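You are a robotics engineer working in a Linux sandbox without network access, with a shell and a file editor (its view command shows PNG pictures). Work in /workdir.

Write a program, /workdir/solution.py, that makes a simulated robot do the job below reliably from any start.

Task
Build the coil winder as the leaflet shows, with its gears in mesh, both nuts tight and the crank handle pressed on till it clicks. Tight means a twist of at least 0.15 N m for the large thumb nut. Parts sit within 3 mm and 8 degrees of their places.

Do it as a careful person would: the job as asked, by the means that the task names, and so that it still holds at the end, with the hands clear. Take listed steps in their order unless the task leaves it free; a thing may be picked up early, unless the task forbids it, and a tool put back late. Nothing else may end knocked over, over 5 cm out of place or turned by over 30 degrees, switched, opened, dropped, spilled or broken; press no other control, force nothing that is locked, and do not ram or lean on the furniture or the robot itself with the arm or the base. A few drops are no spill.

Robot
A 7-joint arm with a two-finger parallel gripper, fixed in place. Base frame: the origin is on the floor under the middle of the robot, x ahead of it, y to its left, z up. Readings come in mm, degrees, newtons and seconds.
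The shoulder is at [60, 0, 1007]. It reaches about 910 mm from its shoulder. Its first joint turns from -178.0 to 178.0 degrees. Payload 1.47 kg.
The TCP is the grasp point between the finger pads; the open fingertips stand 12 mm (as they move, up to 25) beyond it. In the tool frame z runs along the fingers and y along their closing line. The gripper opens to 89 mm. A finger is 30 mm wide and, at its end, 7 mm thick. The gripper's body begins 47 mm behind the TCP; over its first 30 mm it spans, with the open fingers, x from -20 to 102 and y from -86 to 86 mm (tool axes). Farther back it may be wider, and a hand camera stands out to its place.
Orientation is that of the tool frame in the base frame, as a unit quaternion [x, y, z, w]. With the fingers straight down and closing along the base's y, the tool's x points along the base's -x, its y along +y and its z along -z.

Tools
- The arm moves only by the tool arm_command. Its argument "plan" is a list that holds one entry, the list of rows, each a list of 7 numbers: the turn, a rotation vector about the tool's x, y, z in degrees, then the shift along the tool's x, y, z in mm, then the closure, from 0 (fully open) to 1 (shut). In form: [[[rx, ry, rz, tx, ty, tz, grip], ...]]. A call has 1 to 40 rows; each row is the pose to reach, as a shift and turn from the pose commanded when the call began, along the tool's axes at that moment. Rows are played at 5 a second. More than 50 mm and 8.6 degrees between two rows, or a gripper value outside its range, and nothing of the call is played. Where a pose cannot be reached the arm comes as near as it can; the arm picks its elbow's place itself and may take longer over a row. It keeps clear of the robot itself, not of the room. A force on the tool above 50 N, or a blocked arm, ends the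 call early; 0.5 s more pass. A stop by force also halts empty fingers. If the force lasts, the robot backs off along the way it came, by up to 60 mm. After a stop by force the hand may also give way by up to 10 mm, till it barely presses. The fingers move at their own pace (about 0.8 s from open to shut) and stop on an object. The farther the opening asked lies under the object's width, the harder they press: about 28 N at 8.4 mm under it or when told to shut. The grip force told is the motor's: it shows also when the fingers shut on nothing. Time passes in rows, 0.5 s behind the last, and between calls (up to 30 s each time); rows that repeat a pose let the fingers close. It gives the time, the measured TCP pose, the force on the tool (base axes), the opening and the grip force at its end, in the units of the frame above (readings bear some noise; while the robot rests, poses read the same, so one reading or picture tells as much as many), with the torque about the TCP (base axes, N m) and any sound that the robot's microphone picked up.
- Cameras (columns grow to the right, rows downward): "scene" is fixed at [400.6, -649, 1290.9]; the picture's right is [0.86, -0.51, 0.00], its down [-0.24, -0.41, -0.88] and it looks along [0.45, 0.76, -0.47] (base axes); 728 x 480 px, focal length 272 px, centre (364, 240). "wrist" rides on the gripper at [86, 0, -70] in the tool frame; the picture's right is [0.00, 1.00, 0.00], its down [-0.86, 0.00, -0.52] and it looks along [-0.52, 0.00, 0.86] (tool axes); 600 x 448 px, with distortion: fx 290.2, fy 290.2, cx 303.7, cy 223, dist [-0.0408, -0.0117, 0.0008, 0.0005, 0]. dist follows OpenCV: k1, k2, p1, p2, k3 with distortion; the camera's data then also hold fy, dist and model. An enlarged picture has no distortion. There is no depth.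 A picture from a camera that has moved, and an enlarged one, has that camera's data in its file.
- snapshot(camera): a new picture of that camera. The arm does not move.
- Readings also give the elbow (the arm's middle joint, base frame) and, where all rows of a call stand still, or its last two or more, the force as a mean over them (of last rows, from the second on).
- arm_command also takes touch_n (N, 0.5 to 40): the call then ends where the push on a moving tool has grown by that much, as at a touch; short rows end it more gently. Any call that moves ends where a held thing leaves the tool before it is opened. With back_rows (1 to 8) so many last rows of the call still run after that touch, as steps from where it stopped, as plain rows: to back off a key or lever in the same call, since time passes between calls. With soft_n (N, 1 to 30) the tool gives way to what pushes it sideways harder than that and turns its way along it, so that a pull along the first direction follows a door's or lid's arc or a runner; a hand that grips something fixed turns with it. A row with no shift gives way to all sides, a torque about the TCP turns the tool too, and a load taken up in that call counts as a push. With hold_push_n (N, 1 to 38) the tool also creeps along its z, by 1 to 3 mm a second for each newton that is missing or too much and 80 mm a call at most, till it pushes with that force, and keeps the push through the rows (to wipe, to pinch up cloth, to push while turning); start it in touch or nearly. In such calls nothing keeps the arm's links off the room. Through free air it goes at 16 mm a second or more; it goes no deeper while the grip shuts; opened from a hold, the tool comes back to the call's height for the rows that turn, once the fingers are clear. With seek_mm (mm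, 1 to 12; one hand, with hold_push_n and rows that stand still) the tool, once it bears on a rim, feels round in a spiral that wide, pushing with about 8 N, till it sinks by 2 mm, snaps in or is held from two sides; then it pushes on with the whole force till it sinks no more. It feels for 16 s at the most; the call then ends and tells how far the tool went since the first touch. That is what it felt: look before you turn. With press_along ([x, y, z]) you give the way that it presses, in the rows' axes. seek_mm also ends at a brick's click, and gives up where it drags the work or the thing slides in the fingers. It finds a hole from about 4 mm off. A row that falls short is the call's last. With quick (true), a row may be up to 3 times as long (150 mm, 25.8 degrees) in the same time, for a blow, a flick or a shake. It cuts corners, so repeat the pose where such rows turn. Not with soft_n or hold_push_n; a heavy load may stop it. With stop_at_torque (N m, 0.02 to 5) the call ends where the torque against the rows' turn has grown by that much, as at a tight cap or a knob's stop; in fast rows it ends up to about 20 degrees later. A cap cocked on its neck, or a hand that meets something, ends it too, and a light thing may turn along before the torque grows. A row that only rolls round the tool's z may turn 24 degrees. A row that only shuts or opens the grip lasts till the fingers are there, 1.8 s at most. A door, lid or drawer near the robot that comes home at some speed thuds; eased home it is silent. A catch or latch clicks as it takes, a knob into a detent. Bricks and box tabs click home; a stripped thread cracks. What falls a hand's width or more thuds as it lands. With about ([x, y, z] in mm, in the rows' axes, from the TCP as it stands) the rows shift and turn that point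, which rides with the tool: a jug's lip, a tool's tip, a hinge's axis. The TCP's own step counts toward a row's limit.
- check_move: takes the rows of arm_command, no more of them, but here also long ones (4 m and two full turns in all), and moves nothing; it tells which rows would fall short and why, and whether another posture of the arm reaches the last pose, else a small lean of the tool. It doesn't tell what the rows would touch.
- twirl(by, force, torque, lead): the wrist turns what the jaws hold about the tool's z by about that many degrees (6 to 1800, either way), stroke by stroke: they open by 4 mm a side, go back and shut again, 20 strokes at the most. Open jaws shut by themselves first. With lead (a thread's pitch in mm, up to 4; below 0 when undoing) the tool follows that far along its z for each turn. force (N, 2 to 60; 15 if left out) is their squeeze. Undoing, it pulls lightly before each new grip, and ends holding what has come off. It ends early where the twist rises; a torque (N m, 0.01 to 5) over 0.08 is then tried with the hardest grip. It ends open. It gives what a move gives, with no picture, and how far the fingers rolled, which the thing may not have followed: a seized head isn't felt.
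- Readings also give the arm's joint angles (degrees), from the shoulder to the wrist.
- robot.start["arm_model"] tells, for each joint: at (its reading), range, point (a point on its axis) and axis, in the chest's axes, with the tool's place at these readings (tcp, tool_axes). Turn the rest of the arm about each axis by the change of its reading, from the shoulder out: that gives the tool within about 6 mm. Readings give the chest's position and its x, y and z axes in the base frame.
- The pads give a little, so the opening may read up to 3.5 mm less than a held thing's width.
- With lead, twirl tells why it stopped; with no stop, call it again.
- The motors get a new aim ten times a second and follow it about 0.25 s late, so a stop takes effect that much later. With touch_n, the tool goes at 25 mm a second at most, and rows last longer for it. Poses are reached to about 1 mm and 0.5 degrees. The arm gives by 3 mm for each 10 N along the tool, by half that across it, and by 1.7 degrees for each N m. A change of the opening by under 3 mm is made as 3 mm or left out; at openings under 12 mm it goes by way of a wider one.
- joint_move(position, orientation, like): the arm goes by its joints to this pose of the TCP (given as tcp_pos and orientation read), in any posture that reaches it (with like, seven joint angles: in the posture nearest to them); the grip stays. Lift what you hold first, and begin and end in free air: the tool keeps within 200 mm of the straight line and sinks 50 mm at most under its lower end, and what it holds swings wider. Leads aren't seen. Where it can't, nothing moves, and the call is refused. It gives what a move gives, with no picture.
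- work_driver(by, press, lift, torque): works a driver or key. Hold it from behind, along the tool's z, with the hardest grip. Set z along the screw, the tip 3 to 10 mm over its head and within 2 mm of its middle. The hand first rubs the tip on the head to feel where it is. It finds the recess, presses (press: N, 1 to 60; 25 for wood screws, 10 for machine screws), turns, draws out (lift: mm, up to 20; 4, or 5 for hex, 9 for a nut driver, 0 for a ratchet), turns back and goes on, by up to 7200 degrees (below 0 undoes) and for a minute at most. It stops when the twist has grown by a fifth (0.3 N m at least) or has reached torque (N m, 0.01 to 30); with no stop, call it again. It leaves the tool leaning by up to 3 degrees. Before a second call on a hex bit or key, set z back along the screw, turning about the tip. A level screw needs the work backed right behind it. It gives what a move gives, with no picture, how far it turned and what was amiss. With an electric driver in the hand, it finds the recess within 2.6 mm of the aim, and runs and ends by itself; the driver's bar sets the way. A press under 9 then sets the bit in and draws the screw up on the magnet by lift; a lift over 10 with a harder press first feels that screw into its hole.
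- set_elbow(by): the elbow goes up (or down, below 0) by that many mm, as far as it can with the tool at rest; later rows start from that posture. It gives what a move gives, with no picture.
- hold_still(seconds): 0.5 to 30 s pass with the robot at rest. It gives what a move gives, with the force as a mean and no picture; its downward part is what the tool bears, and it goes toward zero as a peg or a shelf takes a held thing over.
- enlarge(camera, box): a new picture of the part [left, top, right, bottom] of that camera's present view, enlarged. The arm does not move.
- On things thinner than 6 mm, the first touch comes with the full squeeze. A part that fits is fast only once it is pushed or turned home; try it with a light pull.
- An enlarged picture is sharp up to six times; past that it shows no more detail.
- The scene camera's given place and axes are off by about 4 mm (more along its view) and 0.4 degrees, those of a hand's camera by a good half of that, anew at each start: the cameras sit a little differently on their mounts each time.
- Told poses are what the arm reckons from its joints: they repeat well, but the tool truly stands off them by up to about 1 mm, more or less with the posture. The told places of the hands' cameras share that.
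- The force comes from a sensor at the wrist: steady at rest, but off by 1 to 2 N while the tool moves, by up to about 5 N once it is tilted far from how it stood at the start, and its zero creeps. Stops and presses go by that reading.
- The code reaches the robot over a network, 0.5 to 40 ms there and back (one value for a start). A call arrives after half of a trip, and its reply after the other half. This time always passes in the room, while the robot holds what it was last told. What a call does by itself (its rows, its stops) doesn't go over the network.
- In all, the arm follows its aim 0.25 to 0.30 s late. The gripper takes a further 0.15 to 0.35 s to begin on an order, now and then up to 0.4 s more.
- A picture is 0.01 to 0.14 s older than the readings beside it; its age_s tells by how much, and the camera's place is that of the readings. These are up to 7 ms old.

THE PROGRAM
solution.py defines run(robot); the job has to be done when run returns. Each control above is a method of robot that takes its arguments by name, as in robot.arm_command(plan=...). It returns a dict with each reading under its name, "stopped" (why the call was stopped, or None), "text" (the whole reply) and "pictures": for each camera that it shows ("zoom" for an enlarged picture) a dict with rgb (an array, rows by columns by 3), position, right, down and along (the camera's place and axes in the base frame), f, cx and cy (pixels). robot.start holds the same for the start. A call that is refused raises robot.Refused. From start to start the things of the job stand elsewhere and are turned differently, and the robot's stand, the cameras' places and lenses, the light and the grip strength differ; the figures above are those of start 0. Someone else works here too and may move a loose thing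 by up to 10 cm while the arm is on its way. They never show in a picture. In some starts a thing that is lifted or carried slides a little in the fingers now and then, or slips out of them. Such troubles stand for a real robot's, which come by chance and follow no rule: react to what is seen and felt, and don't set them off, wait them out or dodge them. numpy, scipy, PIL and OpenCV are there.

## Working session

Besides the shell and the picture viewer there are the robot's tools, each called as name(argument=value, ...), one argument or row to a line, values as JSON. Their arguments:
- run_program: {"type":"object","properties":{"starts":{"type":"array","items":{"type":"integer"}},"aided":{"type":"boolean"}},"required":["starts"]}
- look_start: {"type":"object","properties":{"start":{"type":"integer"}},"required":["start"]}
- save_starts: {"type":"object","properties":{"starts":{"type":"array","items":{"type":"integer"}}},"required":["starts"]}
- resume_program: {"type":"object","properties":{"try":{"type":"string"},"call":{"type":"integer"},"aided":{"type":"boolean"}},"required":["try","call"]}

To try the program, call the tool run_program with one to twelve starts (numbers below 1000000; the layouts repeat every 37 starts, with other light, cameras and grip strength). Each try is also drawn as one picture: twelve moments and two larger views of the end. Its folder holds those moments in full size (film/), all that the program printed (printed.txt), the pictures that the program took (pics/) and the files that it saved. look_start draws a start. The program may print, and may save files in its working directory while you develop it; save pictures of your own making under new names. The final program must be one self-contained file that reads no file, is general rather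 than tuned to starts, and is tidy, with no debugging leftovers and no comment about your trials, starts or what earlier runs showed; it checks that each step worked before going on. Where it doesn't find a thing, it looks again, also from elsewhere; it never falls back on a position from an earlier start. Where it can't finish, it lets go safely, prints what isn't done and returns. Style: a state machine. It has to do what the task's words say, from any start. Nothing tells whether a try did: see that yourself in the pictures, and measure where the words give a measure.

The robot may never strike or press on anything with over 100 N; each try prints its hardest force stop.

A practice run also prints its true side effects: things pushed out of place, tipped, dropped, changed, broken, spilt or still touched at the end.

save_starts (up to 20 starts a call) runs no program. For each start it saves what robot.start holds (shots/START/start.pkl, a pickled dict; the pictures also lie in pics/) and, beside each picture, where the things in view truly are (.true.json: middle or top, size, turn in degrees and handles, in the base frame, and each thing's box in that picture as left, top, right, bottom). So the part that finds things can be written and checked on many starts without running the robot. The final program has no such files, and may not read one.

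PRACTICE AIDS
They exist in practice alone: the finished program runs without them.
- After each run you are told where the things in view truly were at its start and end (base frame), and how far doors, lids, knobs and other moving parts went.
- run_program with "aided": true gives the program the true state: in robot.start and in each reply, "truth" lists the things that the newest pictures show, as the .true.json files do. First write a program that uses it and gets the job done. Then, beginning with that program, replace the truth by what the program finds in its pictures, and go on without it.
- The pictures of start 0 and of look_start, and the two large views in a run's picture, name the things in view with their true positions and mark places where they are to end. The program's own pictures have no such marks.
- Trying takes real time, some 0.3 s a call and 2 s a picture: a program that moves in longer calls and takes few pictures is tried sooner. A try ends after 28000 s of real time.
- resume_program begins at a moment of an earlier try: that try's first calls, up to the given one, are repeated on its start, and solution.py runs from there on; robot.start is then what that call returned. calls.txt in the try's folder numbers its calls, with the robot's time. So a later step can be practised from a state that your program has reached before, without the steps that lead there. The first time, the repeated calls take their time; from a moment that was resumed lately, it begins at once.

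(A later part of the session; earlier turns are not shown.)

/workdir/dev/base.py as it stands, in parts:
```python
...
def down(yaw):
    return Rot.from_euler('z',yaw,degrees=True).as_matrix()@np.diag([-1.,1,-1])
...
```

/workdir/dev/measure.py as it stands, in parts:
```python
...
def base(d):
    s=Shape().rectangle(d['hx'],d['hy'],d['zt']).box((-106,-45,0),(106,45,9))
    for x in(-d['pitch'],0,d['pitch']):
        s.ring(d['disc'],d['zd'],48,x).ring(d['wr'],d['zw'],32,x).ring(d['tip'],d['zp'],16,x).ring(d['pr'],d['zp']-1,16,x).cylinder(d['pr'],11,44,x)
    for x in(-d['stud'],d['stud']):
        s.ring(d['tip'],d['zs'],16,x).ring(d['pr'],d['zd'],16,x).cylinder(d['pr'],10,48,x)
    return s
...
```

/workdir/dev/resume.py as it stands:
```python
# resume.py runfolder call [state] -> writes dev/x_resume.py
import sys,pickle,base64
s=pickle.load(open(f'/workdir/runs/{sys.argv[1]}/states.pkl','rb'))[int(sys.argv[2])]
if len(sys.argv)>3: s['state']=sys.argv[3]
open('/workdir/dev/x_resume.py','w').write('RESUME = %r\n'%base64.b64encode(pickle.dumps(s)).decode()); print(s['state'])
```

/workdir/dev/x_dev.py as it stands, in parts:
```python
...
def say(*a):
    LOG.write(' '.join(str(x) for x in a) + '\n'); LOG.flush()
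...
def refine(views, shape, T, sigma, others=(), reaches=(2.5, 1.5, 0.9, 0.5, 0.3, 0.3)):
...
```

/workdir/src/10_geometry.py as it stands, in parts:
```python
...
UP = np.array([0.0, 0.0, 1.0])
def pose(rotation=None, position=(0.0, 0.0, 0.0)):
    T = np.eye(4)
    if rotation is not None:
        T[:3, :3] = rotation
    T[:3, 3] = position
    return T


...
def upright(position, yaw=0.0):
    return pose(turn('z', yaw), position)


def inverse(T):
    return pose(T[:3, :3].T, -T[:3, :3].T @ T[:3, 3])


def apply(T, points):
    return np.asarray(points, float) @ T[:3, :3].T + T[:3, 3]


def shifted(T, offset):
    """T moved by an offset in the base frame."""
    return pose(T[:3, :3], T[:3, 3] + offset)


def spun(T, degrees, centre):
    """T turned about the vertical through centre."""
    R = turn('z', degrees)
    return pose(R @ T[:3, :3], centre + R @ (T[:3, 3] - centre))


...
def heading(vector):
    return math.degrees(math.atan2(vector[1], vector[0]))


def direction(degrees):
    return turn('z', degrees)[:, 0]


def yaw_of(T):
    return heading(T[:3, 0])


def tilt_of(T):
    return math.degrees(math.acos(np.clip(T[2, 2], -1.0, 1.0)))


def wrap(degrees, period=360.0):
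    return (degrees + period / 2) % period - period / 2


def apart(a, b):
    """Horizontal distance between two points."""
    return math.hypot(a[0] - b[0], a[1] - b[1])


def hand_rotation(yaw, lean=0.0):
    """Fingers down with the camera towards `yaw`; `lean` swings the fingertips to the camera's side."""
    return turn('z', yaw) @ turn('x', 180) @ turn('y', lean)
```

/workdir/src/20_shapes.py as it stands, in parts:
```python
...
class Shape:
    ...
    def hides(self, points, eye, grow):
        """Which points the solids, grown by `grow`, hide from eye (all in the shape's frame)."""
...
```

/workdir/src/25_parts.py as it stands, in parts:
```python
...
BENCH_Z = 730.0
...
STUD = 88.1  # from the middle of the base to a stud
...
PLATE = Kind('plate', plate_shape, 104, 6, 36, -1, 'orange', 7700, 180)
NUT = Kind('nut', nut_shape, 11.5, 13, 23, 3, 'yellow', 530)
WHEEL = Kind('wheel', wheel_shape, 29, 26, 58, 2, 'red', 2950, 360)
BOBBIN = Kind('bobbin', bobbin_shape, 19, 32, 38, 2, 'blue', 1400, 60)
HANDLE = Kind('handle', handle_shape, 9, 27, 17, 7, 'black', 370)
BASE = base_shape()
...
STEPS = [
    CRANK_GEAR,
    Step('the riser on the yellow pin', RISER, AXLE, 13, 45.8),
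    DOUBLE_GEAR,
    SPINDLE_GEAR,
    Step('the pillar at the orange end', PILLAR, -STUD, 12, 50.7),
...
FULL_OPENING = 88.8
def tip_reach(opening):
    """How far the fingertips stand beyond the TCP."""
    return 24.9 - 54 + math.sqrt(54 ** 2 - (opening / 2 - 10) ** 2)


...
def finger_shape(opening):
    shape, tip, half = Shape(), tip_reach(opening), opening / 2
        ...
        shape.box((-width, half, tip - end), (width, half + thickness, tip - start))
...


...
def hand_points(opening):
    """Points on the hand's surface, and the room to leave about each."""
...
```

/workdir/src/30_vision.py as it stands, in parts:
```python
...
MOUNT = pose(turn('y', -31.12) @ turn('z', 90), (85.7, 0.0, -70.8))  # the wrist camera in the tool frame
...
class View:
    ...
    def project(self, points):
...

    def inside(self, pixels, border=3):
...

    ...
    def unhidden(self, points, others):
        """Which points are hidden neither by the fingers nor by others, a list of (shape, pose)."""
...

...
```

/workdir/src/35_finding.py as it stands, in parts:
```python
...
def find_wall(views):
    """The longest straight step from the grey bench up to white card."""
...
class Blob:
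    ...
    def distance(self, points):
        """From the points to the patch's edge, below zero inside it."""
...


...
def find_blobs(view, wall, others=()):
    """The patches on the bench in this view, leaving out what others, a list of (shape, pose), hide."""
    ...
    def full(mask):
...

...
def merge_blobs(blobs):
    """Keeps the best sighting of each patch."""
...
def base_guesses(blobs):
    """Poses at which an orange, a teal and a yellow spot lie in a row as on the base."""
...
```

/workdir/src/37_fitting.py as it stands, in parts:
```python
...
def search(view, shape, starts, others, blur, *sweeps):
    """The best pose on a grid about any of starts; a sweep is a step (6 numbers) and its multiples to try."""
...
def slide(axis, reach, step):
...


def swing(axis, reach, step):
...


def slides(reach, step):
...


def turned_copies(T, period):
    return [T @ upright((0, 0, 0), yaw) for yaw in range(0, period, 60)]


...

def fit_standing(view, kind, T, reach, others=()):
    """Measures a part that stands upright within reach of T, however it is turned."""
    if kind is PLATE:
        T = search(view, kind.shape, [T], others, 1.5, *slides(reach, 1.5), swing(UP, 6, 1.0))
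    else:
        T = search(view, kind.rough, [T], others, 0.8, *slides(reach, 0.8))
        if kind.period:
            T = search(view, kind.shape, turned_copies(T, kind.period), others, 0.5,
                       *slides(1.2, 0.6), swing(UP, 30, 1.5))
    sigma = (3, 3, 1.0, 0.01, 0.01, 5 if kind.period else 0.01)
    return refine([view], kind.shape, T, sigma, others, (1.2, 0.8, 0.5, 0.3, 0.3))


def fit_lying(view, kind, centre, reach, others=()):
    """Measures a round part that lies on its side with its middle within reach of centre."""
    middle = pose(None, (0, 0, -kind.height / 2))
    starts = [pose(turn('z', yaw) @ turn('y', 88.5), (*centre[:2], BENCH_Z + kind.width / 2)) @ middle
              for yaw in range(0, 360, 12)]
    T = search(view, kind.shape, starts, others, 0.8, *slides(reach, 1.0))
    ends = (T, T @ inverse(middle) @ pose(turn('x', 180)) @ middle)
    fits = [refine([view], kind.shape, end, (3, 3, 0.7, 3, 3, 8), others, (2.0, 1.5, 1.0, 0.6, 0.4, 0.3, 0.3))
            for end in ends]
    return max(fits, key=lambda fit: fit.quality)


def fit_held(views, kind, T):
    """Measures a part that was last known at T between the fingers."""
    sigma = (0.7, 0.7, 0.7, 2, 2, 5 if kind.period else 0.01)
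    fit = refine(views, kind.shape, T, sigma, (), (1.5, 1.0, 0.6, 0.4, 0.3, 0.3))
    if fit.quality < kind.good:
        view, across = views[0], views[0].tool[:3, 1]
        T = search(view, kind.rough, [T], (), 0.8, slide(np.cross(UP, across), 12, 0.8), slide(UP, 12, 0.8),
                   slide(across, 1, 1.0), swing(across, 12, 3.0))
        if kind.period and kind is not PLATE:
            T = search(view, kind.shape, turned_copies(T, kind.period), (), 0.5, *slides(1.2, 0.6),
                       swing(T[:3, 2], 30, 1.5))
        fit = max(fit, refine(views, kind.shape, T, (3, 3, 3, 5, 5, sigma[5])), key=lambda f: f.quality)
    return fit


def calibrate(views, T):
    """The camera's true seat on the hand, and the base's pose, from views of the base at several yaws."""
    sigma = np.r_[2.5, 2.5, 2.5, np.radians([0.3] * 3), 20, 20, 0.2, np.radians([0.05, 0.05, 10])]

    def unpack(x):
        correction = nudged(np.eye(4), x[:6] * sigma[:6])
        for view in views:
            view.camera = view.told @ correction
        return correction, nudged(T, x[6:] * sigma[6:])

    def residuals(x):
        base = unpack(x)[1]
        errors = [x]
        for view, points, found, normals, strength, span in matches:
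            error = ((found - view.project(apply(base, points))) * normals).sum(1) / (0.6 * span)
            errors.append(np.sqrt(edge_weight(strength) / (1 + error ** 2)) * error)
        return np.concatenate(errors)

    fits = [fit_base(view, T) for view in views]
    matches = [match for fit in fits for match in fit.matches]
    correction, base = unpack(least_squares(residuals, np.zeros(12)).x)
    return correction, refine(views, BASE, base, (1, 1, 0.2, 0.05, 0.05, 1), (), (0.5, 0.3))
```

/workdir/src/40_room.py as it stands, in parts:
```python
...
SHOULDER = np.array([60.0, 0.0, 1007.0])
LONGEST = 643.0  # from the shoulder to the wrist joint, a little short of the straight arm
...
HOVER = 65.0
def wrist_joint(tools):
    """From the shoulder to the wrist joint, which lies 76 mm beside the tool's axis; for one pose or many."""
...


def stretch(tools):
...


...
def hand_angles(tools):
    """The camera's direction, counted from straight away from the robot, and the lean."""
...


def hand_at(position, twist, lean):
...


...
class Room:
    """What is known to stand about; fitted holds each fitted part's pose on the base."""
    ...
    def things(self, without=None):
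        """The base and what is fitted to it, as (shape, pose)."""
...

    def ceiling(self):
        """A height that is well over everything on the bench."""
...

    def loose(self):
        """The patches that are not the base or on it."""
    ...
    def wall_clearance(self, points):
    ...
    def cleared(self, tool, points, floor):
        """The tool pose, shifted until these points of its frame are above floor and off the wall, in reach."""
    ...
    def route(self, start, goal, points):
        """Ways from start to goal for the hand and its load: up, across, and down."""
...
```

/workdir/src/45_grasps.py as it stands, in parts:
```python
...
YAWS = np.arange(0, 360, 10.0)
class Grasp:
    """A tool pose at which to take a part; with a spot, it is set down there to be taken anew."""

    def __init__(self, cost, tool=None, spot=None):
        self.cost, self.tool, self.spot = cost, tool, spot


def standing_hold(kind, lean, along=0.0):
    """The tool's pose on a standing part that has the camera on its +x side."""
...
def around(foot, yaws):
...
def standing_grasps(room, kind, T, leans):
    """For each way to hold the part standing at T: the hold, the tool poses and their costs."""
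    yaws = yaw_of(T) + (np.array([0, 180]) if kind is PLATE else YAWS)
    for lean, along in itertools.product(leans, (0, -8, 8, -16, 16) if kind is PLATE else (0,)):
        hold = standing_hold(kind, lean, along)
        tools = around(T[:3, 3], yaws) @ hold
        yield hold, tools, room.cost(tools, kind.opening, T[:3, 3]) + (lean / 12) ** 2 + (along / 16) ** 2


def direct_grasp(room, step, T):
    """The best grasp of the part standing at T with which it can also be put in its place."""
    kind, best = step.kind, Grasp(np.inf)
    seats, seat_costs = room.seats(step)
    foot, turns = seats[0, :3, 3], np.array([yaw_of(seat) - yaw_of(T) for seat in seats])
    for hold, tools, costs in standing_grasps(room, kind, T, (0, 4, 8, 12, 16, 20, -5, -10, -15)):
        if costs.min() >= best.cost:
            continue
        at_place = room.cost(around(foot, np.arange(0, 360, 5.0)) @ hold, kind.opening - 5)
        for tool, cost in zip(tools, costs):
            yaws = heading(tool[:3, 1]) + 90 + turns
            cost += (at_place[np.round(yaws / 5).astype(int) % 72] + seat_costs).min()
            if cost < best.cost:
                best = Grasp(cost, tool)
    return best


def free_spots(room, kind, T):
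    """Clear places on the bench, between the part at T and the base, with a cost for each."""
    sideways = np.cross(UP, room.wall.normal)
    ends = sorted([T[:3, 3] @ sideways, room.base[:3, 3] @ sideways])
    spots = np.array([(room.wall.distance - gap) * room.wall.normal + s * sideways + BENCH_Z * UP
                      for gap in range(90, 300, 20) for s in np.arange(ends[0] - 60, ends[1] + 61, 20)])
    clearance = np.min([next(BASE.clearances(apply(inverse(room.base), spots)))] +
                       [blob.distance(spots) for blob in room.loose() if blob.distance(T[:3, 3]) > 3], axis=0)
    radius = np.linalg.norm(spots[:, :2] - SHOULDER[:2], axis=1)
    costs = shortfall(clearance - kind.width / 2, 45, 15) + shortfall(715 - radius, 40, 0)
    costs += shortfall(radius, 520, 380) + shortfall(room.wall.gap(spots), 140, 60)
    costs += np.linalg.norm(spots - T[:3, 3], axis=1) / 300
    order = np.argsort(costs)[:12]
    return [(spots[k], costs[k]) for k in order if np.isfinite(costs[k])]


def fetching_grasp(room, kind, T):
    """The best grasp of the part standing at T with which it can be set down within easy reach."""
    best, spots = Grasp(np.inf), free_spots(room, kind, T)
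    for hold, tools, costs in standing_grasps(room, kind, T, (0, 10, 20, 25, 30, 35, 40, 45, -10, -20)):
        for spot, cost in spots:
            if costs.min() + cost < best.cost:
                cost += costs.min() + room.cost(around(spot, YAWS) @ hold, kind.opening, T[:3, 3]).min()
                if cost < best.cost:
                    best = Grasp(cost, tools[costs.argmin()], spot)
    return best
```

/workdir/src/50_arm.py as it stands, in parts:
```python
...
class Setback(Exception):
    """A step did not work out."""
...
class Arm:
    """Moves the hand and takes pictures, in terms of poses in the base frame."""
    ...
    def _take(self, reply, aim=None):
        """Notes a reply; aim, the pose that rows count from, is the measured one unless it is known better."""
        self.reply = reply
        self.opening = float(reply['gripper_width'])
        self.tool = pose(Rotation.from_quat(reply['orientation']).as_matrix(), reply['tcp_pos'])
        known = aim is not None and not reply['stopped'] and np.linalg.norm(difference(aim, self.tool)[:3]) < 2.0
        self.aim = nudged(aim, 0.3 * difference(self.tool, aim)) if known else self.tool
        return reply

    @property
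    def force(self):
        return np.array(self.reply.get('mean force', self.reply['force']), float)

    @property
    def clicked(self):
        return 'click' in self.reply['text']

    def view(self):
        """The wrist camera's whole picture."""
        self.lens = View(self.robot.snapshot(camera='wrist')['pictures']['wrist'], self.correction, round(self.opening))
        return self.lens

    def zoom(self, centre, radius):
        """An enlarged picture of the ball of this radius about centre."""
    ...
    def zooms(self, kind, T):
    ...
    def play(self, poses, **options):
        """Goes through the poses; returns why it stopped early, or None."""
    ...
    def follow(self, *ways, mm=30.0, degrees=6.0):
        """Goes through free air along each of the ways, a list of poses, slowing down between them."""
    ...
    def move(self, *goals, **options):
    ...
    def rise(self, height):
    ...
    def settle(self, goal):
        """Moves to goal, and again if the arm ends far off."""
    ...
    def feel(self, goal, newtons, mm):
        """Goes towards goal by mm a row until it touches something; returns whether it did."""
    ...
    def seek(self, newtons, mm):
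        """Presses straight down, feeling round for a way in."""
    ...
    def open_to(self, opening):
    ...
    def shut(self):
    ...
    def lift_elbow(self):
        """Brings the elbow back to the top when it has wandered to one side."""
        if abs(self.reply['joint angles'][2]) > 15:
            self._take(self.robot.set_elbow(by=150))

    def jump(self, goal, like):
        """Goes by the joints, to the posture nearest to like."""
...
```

```bash
cd /workdir
python3 - <<'E'
p='src/45_grasps.py'; s=open(p).read()
s=s.replace('''    """A tool pose at which to take a part; with a spot, it is set down there to be taken anew."""

    def __init__(self, cost, tool=None, spot=None):
        self.cost, self.tool, self.spot = cost, tool, spot
''','''    """A tool pose at which to take a part; with rests, it is set down at one of those poses and taken anew."""

    def __init__(self, cost, tool=None, rests=None):
        self.cost, self.tool, self.rests = cost, tool, rests
''')
s=s.replace('''def direct_grasp(''','''def stroke(room, foot, hold):
    """The tool poses of the longest clockwise turn of a nut at foot, and a cost for it."""
    yaws = heading(foot - SHOULDER) - heading(hold[:3, 1]) - 90 + np.arange(135, -136, -7.5)
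    tools = around(foot, yaws) @ hold
    costs = room.cost(tools, NUT.opening - 5)
    runs = [list(run) for free, run in itertools.groupby(range(len(yaws)), lambda k: costs[k] < 9) if free]
    run = max(runs, key=len, default=[])
    return tools[run], (costs[run].mean() / 2 + 40 / len(run) if len(run) > 4 else np.inf)


def direct_grasp(''')
s=s.replace('''        at_place = room.cost(around(foot, np.arange(0, 360, 5.0)) @ hold, kind.opening - 5)
''','''        if kind is NUT:
            at_place = np.full(72, stroke(room, foot, hold)[1])
        else:
            at_place = room.cost(around(foot, np.arange(0, 360, 5.0)) @ hold, kind.opening - 5)
''')
s=s.replace('''    for lean, along in itertools.product(leans, (0, -8, 8, -16, 16) if kind is PLATE else (0,)):''','''    for lean, along in itertools.product(leans, (0, -8, 8, -16, 16) if kind is PLATE else (0,)):''').replace("(along / 16) ** 2","(along / 8) ** 2")
a=s.index('def fetching_grasp(')
s=s[:a]+'''def best_rest(room, kind, T, options):
    """The best of the options, each a cost, a tool pose on the part at T and a function from a spot to rests."""
    best, spots = Grasp(np.inf), free_spots(room, kind, T)
    for cost, tool, rests_at in sorted(options, key=lambda option: option[0]):
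        for spot, spot_cost in spots:
            if cost + spot_cost < best.cost:
                rests = rests_at(spot)
                total = cost + spot_cost + room.cost(rests @ inverse(T) @ tool, kind.opening, T[:3, 3]).min()
                if total < best.cost:
                    best = Grasp(total, tool, rests)
    return best


def standing_rests(spot):
    return around(spot, YAWS)


def fetching_grasp(room, kind, T):
    """The best grasp of the part standing at T with which it can be set down within easy reach."""
    grasps = standing_grasps(room, kind, T, (0, 10, 20, 25, 30, 35, 40, 45, -10, -20))
    return best_rest(room, kind, T, [(costs.min(), tools[costs.argmin()], standing_rests) for _, tools, costs in grasps])


def lying_grasp(room, kind, T):
    """The best grasp of the part lying at T with which it can be stood up, or else be laid down more handily."""
    axis, tip = direction(heading(T[:3, 2])), tip_reach(kind.width)
    middle = apply(T, (0, 0, kind.height / 2))

    def lying_rests(spot):
        start = np.array([*middle[:2], BENCH_Z])
        turns = [heading(spot - SHOULDER) - heading(axis) + side for side in (-90, -60, 60, 90)]
        return np.array([shifted(spun(T, angle, start), spot - start) for angle in turns])

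    options = []
    for side, lean in itertools.product((1, -1), (-32, -25, -10, 0, 15, 30, 45, 58, 65)):
        rotation = hand_rotation(heading(side * axis), lean)
        corners = np.array([(-15, 0, tip), (15, 0, tip)]) @ rotation.T
        stands = -33 < lean + 90 * side < 66
        along = 2.5 - (corners @ axis).min() if stands else 0.6 * kind.height - corners.mean(0) @ axis
        position = T[:3, 3] + along * axis
        tool = pose(rotation, (*position[:2], BENCH_Z + 1.5 - corners[:, 2].min()))
        cost = room.cost([tool], kind.opening, middle)[0]
        options.append((cost, tool, standing_rests) if stands else (cost + 14 + (lean / 20) ** 2, tool, lying_rests))
    return best_rest(room, kind, pose(T[:3, :3], T[:3, 3]), options)


def choose_grasp(room, step, T):
    if tilt_of(T) > 45:
        return lying_grasp(room, step.kind, T)
    grasp = direct_grasp(room, step, T)
    if grasp.cost > 12:
        fetch = fetching_grasp(room, step.kind, T)
        if fetch.cost + 8 < grasp.cost:
            return fetch
    return grasp
'''
s=s.replace("best_rest(room, kind, pose(T[:3, :3], T[:3, 3]), options)","best_rest(room, kind, T, options)")
s=s.replace('''    ends = sorted([T[:3, 3] @ sideways, room.base[:3, 3] @ sideways])
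''','''    middle = apply(T, (0, 0, kind.height / 2))
    ends = sorted([middle @ sideways, room.base[:3, 3] @ sideways])
''').replace("if blob.distance(T[:3, 3]) > 3], axis=0)","if blob.distance(middle) > 3], axis=0)")
s=s.replace('''    best, spots = Grasp(np.inf), free_spots(room, kind, T)
    for cost, tool''','''    best, spots, middle = Grasp(np.inf), free_spots(room, kind, T), apply(T, (0, 0, kind.height / 2))
    for cost, tool''').replace("@ tool, kind.opening, T[:3, 3]).min()","@ tool, kind.opening, middle).min()")
open(p,'w').write(s)

p='src/37_fitting.py'; s=open(p).read()
s=s.replace('''def turned_copies(T, period):
    return [T @ upright((0, 0, 0), yaw) for yaw in range(0, period, 60)]
''','''def fit_turned(view, kind, T, sigma, others):
    """Measures a keyed part that is nearly at T but for a turn about its axis."""
    starts = [T @ upright((0, 0, 0), yaw) for yaw in range(0, kind.period, 30)]
    sweeps = (*slides(1.2, 0.6), swing(T[:3, 2], 15, 1.5))
    groups = [[start] for start in starts] if kind.period == 60 else [starts]
    fits = [refine([view], kind.shape, search(view, kind.shape, group, others, 0.5, *sweeps), sigma, others,
                   (1.2, 0.8, 0.5, 0.3, 0.3)) for group in groups]
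    return max(fits, key=lambda fit: fit.quality)
''')
a=s.index('def fit_standing('); b=s.index('def fit_lying(')
s=s[:a]+'''def fit_standing(view, kind, T, reach, others=()):
    """Measures a part that stands upright within reach of T, however it is turned."""
    sigma = (3, 3, 1.0, 0.01, 0.01, 5 if kind.period else 0.01)
    if kind is PLATE:
        T = search(view, kind.shape, [T], others, 1.5, *slides(reach, 1.5), swing(UP, 6, 1.0))
    else:
        T = search(view, kind.rough, [T], others, 0.8, *slides(reach, 0.8))
        if kind.period:
            return fit_turned(view, kind, T, sigma, others)
    return refine([view], kind.shape, T, sigma, others, (1.2, 0.8, 0.5, 0.3, 0.3))


'''+s[b:]
a=s.index('def fit_held('); b=s.index('def calibrate(')
s=s[:a]+'''def fit_held(views, kind, T):
    """Measures a part that was last known at T between the fingers, where it may have slid."""
    spin = 5 if kind.period else 0.01
    fit = refine(views, kind.shape, T, (0.7, 0.7, 0.7, 2, 2, spin), (), (1.5, 1.0, 0.6, 0.4, 0.3, 0.3))
    if fit.quality < kind.good + 0.15:
        view, across = views[0], views[0].tool[:3, 1]
        T = search(view, kind.rough, [T], (), 0.8, slide(np.cross(UP, across), 12, 0.8), slide(UP, 12, 0.8),
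                   slide(across, 1, 1.0), swing(across, 12, 3.0))
        sigma = (3, 3, 3, 5, 5, spin)
        keyed = kind.period and kind is not PLATE
        anew = fit_turned(view, kind, T, sigma, ()) if keyed else refine(views, kind.shape, T, sigma)
        if anew.quality > fit.quality + 0.08:
            return anew
    return fit


'''+s[b:]
open(p,'w').write(s)

p='src/50_arm.py'; s=open(p).read()
s=s.replace('''        if abs(self.reply['joint angles'][2]) > 15:
            self._take(self.robot.set_elbow(by=150))
''','''        sideways = direction(heading(wrist_joint(self.tool)) + 90)
        if abs((self.reply['elbow'] - SHOULDER) @ sideways) > 70:
            self._take(self.robot.set_elbow(by=150))
''')
s=s.replace('''    @property
    def clicked(self):''','''    @property
    def twist(self):
        """The torque on the hand about the vertical, which a nut's resistance raises."""
        return self.reply['wrist_torque'][2]

    @property
    def clicked(self):''')
open(p,'w').write(s)
E
cat > src/60_job.py <<'E'
# ---------------------------------------------------------------- the job

SURVEY = ((470, -10, 15), (470, 35, 15), (470, 80, 15), (660, 88, 20), (660, 58, 20), (660, 25, 20), (660, -10, 20))


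def survey_pose(radius, azimuth, lean):
    return hand_at(SHOULDER + radius * direction(azimuth) + 38 * UP, 0, lean)


class Job:
    """A state machine: each state is a method that returns the next one, or None at the end."""

    def __init__(self, robot):
        self.robot, self.arm, self.room = robot, Arm(robot), Room()
        self.step = None
        self.part = None  # the pose of the step's part on the bench
        self.grasp = None
        self.held = None  # the pose of the step's part in the tool frame
        self.seat = None  # the pose that the step's part is to have
        self.rejected = []
        self.setbacks = 0

    def advance(self, state):
        try:
            return state()
        except (Setback, self.robot.Refused) as trouble:
            print(f'setback: {trouble}')
            say(f'SETBACK {trouble}')
            return None

    # ------------------------------------------------------------ helpers

    def outline(self):
        """Points of the hand and of what it holds, in the tool frame."""
        points = hand_points(round(self.arm.opening))[0]
        return points if self.held is None else np.r_[points, apply(self.held, self.step.kind.hull)]

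    def go(self, goal):
        """Travels over the things on the bench to goal."""
        self.arm.follow(*self.room.route(self.arm.aim, goal, self.outline()))
        self.arm.lift_elbow()

    def load(self):
        return [] if self.held is None else [(self.step.kind.shape, self.arm.tool @ self.held)]

    def glance(self):
        """Looks at the bench, and renews the patches that are in good view."""
        room, view = self.room, self.arm.view()
        others = room.things() + self.load()

        def in_view(blob):
            rim = blob.centre + np.array([(blob.length / 2 + 8) * direction(a) for a in range(0, 360, 45)])
            near = apart(blob.centre, view.eye) < 1.3 * (view.eye[2] - BENCH_Z)
            return near and view.inside(view.project(rim)).all() and view.unhidden(rim, others).all()

        room.blobs = merge_blobs([b for b in room.blobs if not in_view(b)] + find_blobs(view, room.wall, others))
        return view

    def candidates(self):
        """The patches that may be the step's part, the likeliest first."""
        kind = self.step.kind

        def unlikeness(blob):
            size = math.log(blob.area / kind.area)
            return 2 * abs(size) + apart(blob.centre, self.room.base[:3, 3]) / 400

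        blobs = [b for b in self.room.loose() if b.colour == kind.colour and 0.2 < b.area / kind.area < 2.5
                 and all(k is not kind or apart(b.centre, place) > 15 for k, place in self.rejected)]
        return sorted(blobs, key=unlikeness)

    def vantage(self, point):
        """A tool pose from which the camera has a good look at a point on the bench."""
        kind = self.step.kind
        grasp = direct_grasp(self.room, self.step, upright(point)) if kind is not HANDLE else Grasp(np.inf)
        if grasp.cost < 12:
            return shifted(grasp.tool, HOVER * UP)
        tools = np.concatenate([around(point + HOVER * UP, YAWS) @ standing_hold(kind, lean) for lean in (0, 15, 30, 45)])
        costs = self.room.cost(tools, kind.opening) + (hand_angles(tools)[1] / 20) ** 2
        return self.room.cleared(tools[costs.argmin()], self.outline(), self.room.ceiling())

    def measure_held(self):
        arm, kind = self.arm, self.step.kind
        views = arm.zooms(kind, arm.tool @ self.held)
        fit = fit_held(views, kind, views[0].tool @ self.held)
        if fit.quality < kind.good:
            raise Setback(f'the {kind.name} is not seen between the fingers')
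        self.held = inverse(views[0].tool) @ fit.T

    def handiest(self, seats, costs=0):
        """The one of these poses at which the held part is best put down."""
        costs = costs + self.room.cost(seats @ inverse(self.held), self.step.kind.opening - 5)
        if not np.isfinite(costs.min()):
            raise Setback(f'there is no way to put down the {self.step.kind.name} as it is held')
        return seats[costs.argmin()]

    def lookout(self, seat):
        """A tool pose near seat from which the held part does not hide its place."""
        room, step, tool = self.room, self.step, seat @ inverse(self.held)
        probes = apply(seat, list(itertools.product((-12, 0, 12), (-12, 0, 12), (0, step.tip - step.seat))))
        raised = shifted(tool, (room.ceiling() - seat[2, 3]) * UP)
        eye, back, options = MOUNT[:3, 3], inverse(self.held), [(99.0, raised)]
        for reach, angle in itertools.product((25, 40, 55, 70), range(0, 360, 30)):
            T = shifted(raised, reach * direction(angle))
            if stretch(T) < LONGEST + 4 and room.wall_clearance(apply(T, self.outline())).min() > 10:
                local = apply(inverse(T), probes)
                hidden = finger_shape(round(self.arm.opening)).hides(local, eye, 1.0)
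                hidden |= step.kind.shape.hides(apply(back, local), apply(back, eye), 1.0)
                local = apply(inverse(MOUNT), local)
                hidden |= (np.abs(local[:, :2] / local[:, 2:]) > (0.95, 0.7)).any(1)
                options.append((10 * hidden.mean() + apart(apply(T, eye), seat[:3, 3]) / 80 + reach / 100, T))
        return min(options, key=lambda option: option[0])[1]

    def measure_place(self):
        """Measures anew what the held part is to go on, and how its mate is turned."""
        arm, room, step = self.arm, self.room, self.step
        on_mate = step.kind in (WHEEL, BOBBIN, HANDLE)
        if not on_mate:
            places = (-STUD, 0, STUD) if step.kind is PLATE else (step.x,)
            views = [arm.zoom(apply(room.base, (x, 0, (step.seat + step.tip) / 2)), 28) for x in places]
            fit = refine(views, BASE, self.home, (1, 1, 0.2, 0.01, 0.01, 0.3 if step.kind is PLATE else 0.05),
                         room.things()[1:] + self.load(), (1.5, 1.0, 0.6, 0.4, 0.3, 0.3))
            if fit.quality < 0.4:
                raise Setback('the base is not seen where it was')
            room.base = fit.T
        if step.mate:
            kind, known = step.mate.kind, room.fitted[step.mate]
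            others = room.things(step.mate) + self.load()
            view = arm.zoom(apply(room.base @ known, (0, 0, kind.height - 6)), 20 if on_mate and kind is not WHEEL else 34)
            fit = fit_turned(view, kind, room.base @ known, (1, 1, 0.2, 0.01, 0.01, 3), others)
            if fit.quality < 0.4:
                raise Setback(f'the {kind.name} is not seen in its place')
            if on_mate:
                room.base = shifted(room.base, fit.T[:3, 3] - apply(room.base, known[:3, 3]))
            room.fitted[step.mate] = upright(known[:3, 3], yaw_of(inverse(room.base) @ fit.T))

    def over_seat(self):
        """How far the held part is above its seat."""
        return (self.arm.tool @ self.held)[2, 3] - self.seat[2, 3]

    # ------------------------------------------------------------ states

    def survey(self):
        """Looks over the whole bench from high up."""
        arm, room = self.arm, self.room
        arm.move(shifted(arm.tool, (1090 - arm.tool[2, 3]) * UP))
        arm.jump(shifted(survey_pose(*SURVEY[0]), 45 * UP), (-10, 0, 0, 110, 0, 55, 0))
        views = []
        for place in SURVEY:
            arm.move(survey_pose(*place))
            views.append(arm.view())
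        room.wall = room.wall or find_wall(views)
        room.blobs = merge_blobs([blob for view in views for blob in find_blobs(view, room.wall, room.things())])
        return self.find_base if room.base is None else self.locate

    def find_base(self):
        """Measures the base, and with it how the camera sits on the hand."""
        arm, room = self.arm, self.room
        for guess in base_guesses(room.blobs):
            middle = apply(guess, (0, 0, 20))
            tool = room.cleared(hand_at(middle + 90 * UP, 0, 0), np.array([135 * direction(a) for a in YAWS]), 0)
            over = max(0.0, stretch(tool) - LONGEST + 15)
            position = tool[:3, 3] - over * direction(heading(middle - SHOULDER))
            views = []
            for twist in (-110, 0, 110):
                self.go(hand_at(position, twist, 0))
                views.append(arm.zoom(middle, 65))
            correction, fit = calibrate(views, guess)
            if fit.quality > 0.6:
                arm.correction, room.base = correction, upright(fit.T[:3, 3], yaw_of(fit.T))
                self.home = room.base
                return self.next_step
        raise Setback('the base is not found')

    def next_step(self):
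        self.step = next((step for step in STEPS if step not in self.room.fitted), None)
        return self.locate if self.step else None

    def locate(self):
        """Goes over the likeliest patch and measures the part there."""
        arm, room, kind = self.arm, self.room, self.step.kind
        blobs = self.candidates()
        if not blobs:
            raise Setback(f'the {kind.name} is not found')
        expected = blobs[0]
        arm.grip = 1 - kind.opening / FULL_OPENING
        self.go(self.vantage(expected.centre))
        view = self.glance()
        blob = min(self.candidates(), key=lambda b: apart(b.centre, expected.centre), default=None)
        if blob is None or apart(blob.centre, expected.centre) > 30:
            return self.locate
        if kind is PLATE:
            fit = fit_standing(view, kind, upright(expected.centre + 12 * UP, expected.angle), 20, room.things())
        else:
            guess = upright((blob if blob.doubt < 2 else expected).centre)
            view = arm.zoom(apply(guess, kind.spots[0][0]), kind.spots[0][1] + 8)
            fits = [fit_standing(view, kind, guess, 10, room.things())]
            if kind is HANDLE:
                fits.append(fit_lying(view, kind, guess[:3, 3], 10, room.things()))
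            fit = max(fits, key=lambda f: f.quality)
        if fit.quality < kind.good:
            self.rejected.append((kind, blob.centre))
            return self.locate
        self.part, self.grasp = fit.T, choose_grasp(room, self.step, fit.T)
        if self.grasp.tool is None:
            raise Setback(f'there is no way to take the {kind.name}')
        return self.pick

    def pick(self):
        """Takes the part and lifts it."""
        arm, kind, tool = self.arm, self.step.kind, self.grasp.tool
        self.go(shifted(tool, HOVER * UP))
        if arm.feel(tool, 6, 5.0):
            raise Setback(f'the fingers met something on their way to the {kind.name}')
        arm.settle(tool)
        views = arm.zooms(kind, self.part)
        sigma = (1, 1, 1, 0.01, 0.01, 2 if kind.period else 0.01)
        fit = refine(views, kind.shape, self.part, sigma, (), (1.5, 1.0, 0.5, 0.3, 0.3))
        if fit.quality < kind.good:
            raise Setback(f'the {kind.name} is no longer there')
        arm.shut()
        if not -4.5 < arm.opening - kind.width < 2:
            raise Setback(f'the fingers did not close on the {kind.name}')
        self.held = inverse(views[0].tool) @ fit.T
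        self.held[1, 3] = 0.0
        middle = apply(fit.T, (0, 0, kind.height / 2))
        self.room.blobs = [b for b in self.room.blobs if b.colour != kind.colour or b.distance(middle) > 3]
        arm.rise(HOVER)
        self.measure_held()
        return self.aim if self.grasp.rests is None else self.set_down

    def set_down(self):
        """Puts the part on a free spot, to take it anew."""
        arm, kind = self.arm, self.step.kind
        rest = self.handiest(self.grasp.rests)
        self.go(shifted(rest @ inverse(self.held), HOVER * UP))
        self.measure_held()
        tool = rest @ inverse(self.held)
        if not arm.feel(shifted(tool, 3 * UP), 6, 5.0):
            arm.feel(shifted(tool, -3 * UP), 2, 0.8)
        arm.open_to(kind.opening)
        self.held = None
        arm.rise(HOVER)
        self.glance()
        return self.locate

    def aim(self):
        """Brings the part to just over its place."""
        arm, room, step = self.arm, self.room, self.step
        seats, costs = room.seats(step)
        if step.kind is NUT:
            seat = stroke(room, seats[0, :3, 3], inverse(self.held))[0][0] @ self.held
        else:
            seat = self.handiest(seats, costs)
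        self.go(self.lookout(seat))
        self.measure_held()
        self.measure_place()
        self.seat = min(room.seats(step)[0], key=lambda T: abs(wrap(yaw_of(T) - yaw_of(seat))))
        tool = self.seat @ inverse(self.held)
        arm.move(shifted(tool, (arm.aim[2, 3] - tool[2, 3]) * UP), shifted(tool, (step.tip - step.seat + 6) * UP))
        self.measure_held()
        arm.settle(shifted(self.seat @ inverse(self.held), (step.tip - step.seat + 2) * UP))
        return {NUT: self.screw}.get(step.kind, self.insert)

    def insert(self):
        arm, step = self.arm, self.step
        tool = self.seat @ inverse(self.held)
        arm.feel(shifted(tool, -2 * UP), 5, 1.5)
        say('left', arm.tool[:3, 3] - tool[:3, 3])
        if self.over_seat() > 1.2:
            arm.seek(10, 3)
            say('left', arm.tool[:3, 3] - tool[:3, 3])
        if self.over_seat() > 1.5:
            raise Setback(f'the {step.kind.name} stops {self.over_seat():.1f} mm over its seat')
        return self.release

    def screw(self):
        """Runs the nut down its stud, stroke by stroke."""
        arm, foot = self.arm, self.seat[:3, 3]
        arm.feel(self.seat @ inverse(self.held), 4, 1.0)
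        say('left', self.over_seat())
        tools = stroke(self.room, foot, inverse(self.held))[0]
        sweep, height, turned = 7.5 * (len(tools) - 1), self.over_seat() - 0.5, 0.0
        while turned < 9 * 360:
            sinking = np.linspace(height, height - sweep / 360 - 0.4, len(tools))
            resisted = arm.play([shifted(T, z * UP) for T, z in zip(tools, sinking)], stop_at_torque=0.08)
            reached = int(np.argmax([np.trace(T[:3, :3].T @ arm.tool[:3, :3]) for T in tools]))
            turned += max(7.5 * reached, 60)
            arm.open_to(NUT.opening - 5)
            height = 1.0
            back = [shifted(T, height * UP) for T in tools[:reached + 1][::-3]]
            arm.play(back + [shifted(tools[0], height * UP)] * 2, quick=True)
            if resisted and self.tighten(tools[0]):
                return self.release
            arm.shut()
        raise Setback('the nut does not come tight')

    def tighten(self, tool):
        """One slow stroke from the tool pose; returns whether the nut has then borne the twist wanted."""
        arm, foot = self.arm, self.seat[:3, 3]
        zero = arm.twist
        arm.shut()
        poses = [spun(arm.aim, -angle, foot) for angle in np.arange(1.2, 36, 1.2)]
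        stopped = arm.play(poses, stop_at_torque=max(0.24 - (arm.twist - zero), 0.05))
        return (stopped and 'torque' in stopped) or arm.twist - zero > 0.19

    def release(self):
        arm, room, step = self.arm, self.room, self.step
        arm.open_to(step.kind.opening - 5)
        self.held = None
        room.fitted[step] = inverse(room.base) @ self.seat
        arm.rise(45)
        return self.check

    def check(self):
        arm, room, step = self.arm, self.room, self.step
        kind, T = step.kind, room.base @ room.fitted[step]
        fit = refine(arm.zooms(kind, T), kind.shape, T, (1, 1, 2, 0.01, 0.01, 3 if kind.period else 0.01),
                     room.things(step), (1.5, 1.0, 0.6, 0.4, 0.3, 0.3))
        room.fitted[step] = upright(room.fitted[step][:3, 3], yaw_of(inverse(room.base) @ fit.T))
        return self.next_step


def run(robot):
    job = Job(robot)
    state = job.survey
    while state:
        state = job.advance(state)
E
python3 dev/resume.py 013_start7 202 screw; dev/build.sh dev/x_dev.py dev/x_resume.py; grep -n "touch\|^20[0-9]" runs/013*/calls.txt | tail
```

```text
screw
1630 solution.py
200:200 300.4 s enlarge
201:201 301.4 s arm_command
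202:202 302.3 s arm_command
203:203 303.6 s arm_command
```

```bash
cd /workdir && ls && ls runs | tail -20 && wc -l src/*.py
```

```text
__pycache__
dev
pics
runs
shots
solution.py
src
start0
002_start0
003_start0
004_start0
005_start0
006_start0
007_start19
007_start5
008_start11
008_start19
008_start2
008_start5
009_start7
010_start7
011_start7
012_start7
013_start7
014_start7
015_start7
016_start7
    9 src/00_head.py
   90 src/10_geometry.py
  105 src/20_shapes.py
  186 src/25_parts.py
  154 src/30_vision.py
  125 src/35_finding.py
  117 src/37_fitting.py
  148 src/40_room.py
  134 src/45_grasps.py
  135 src/50_arm.py
  327 src/60_job.py
 1530 total
```

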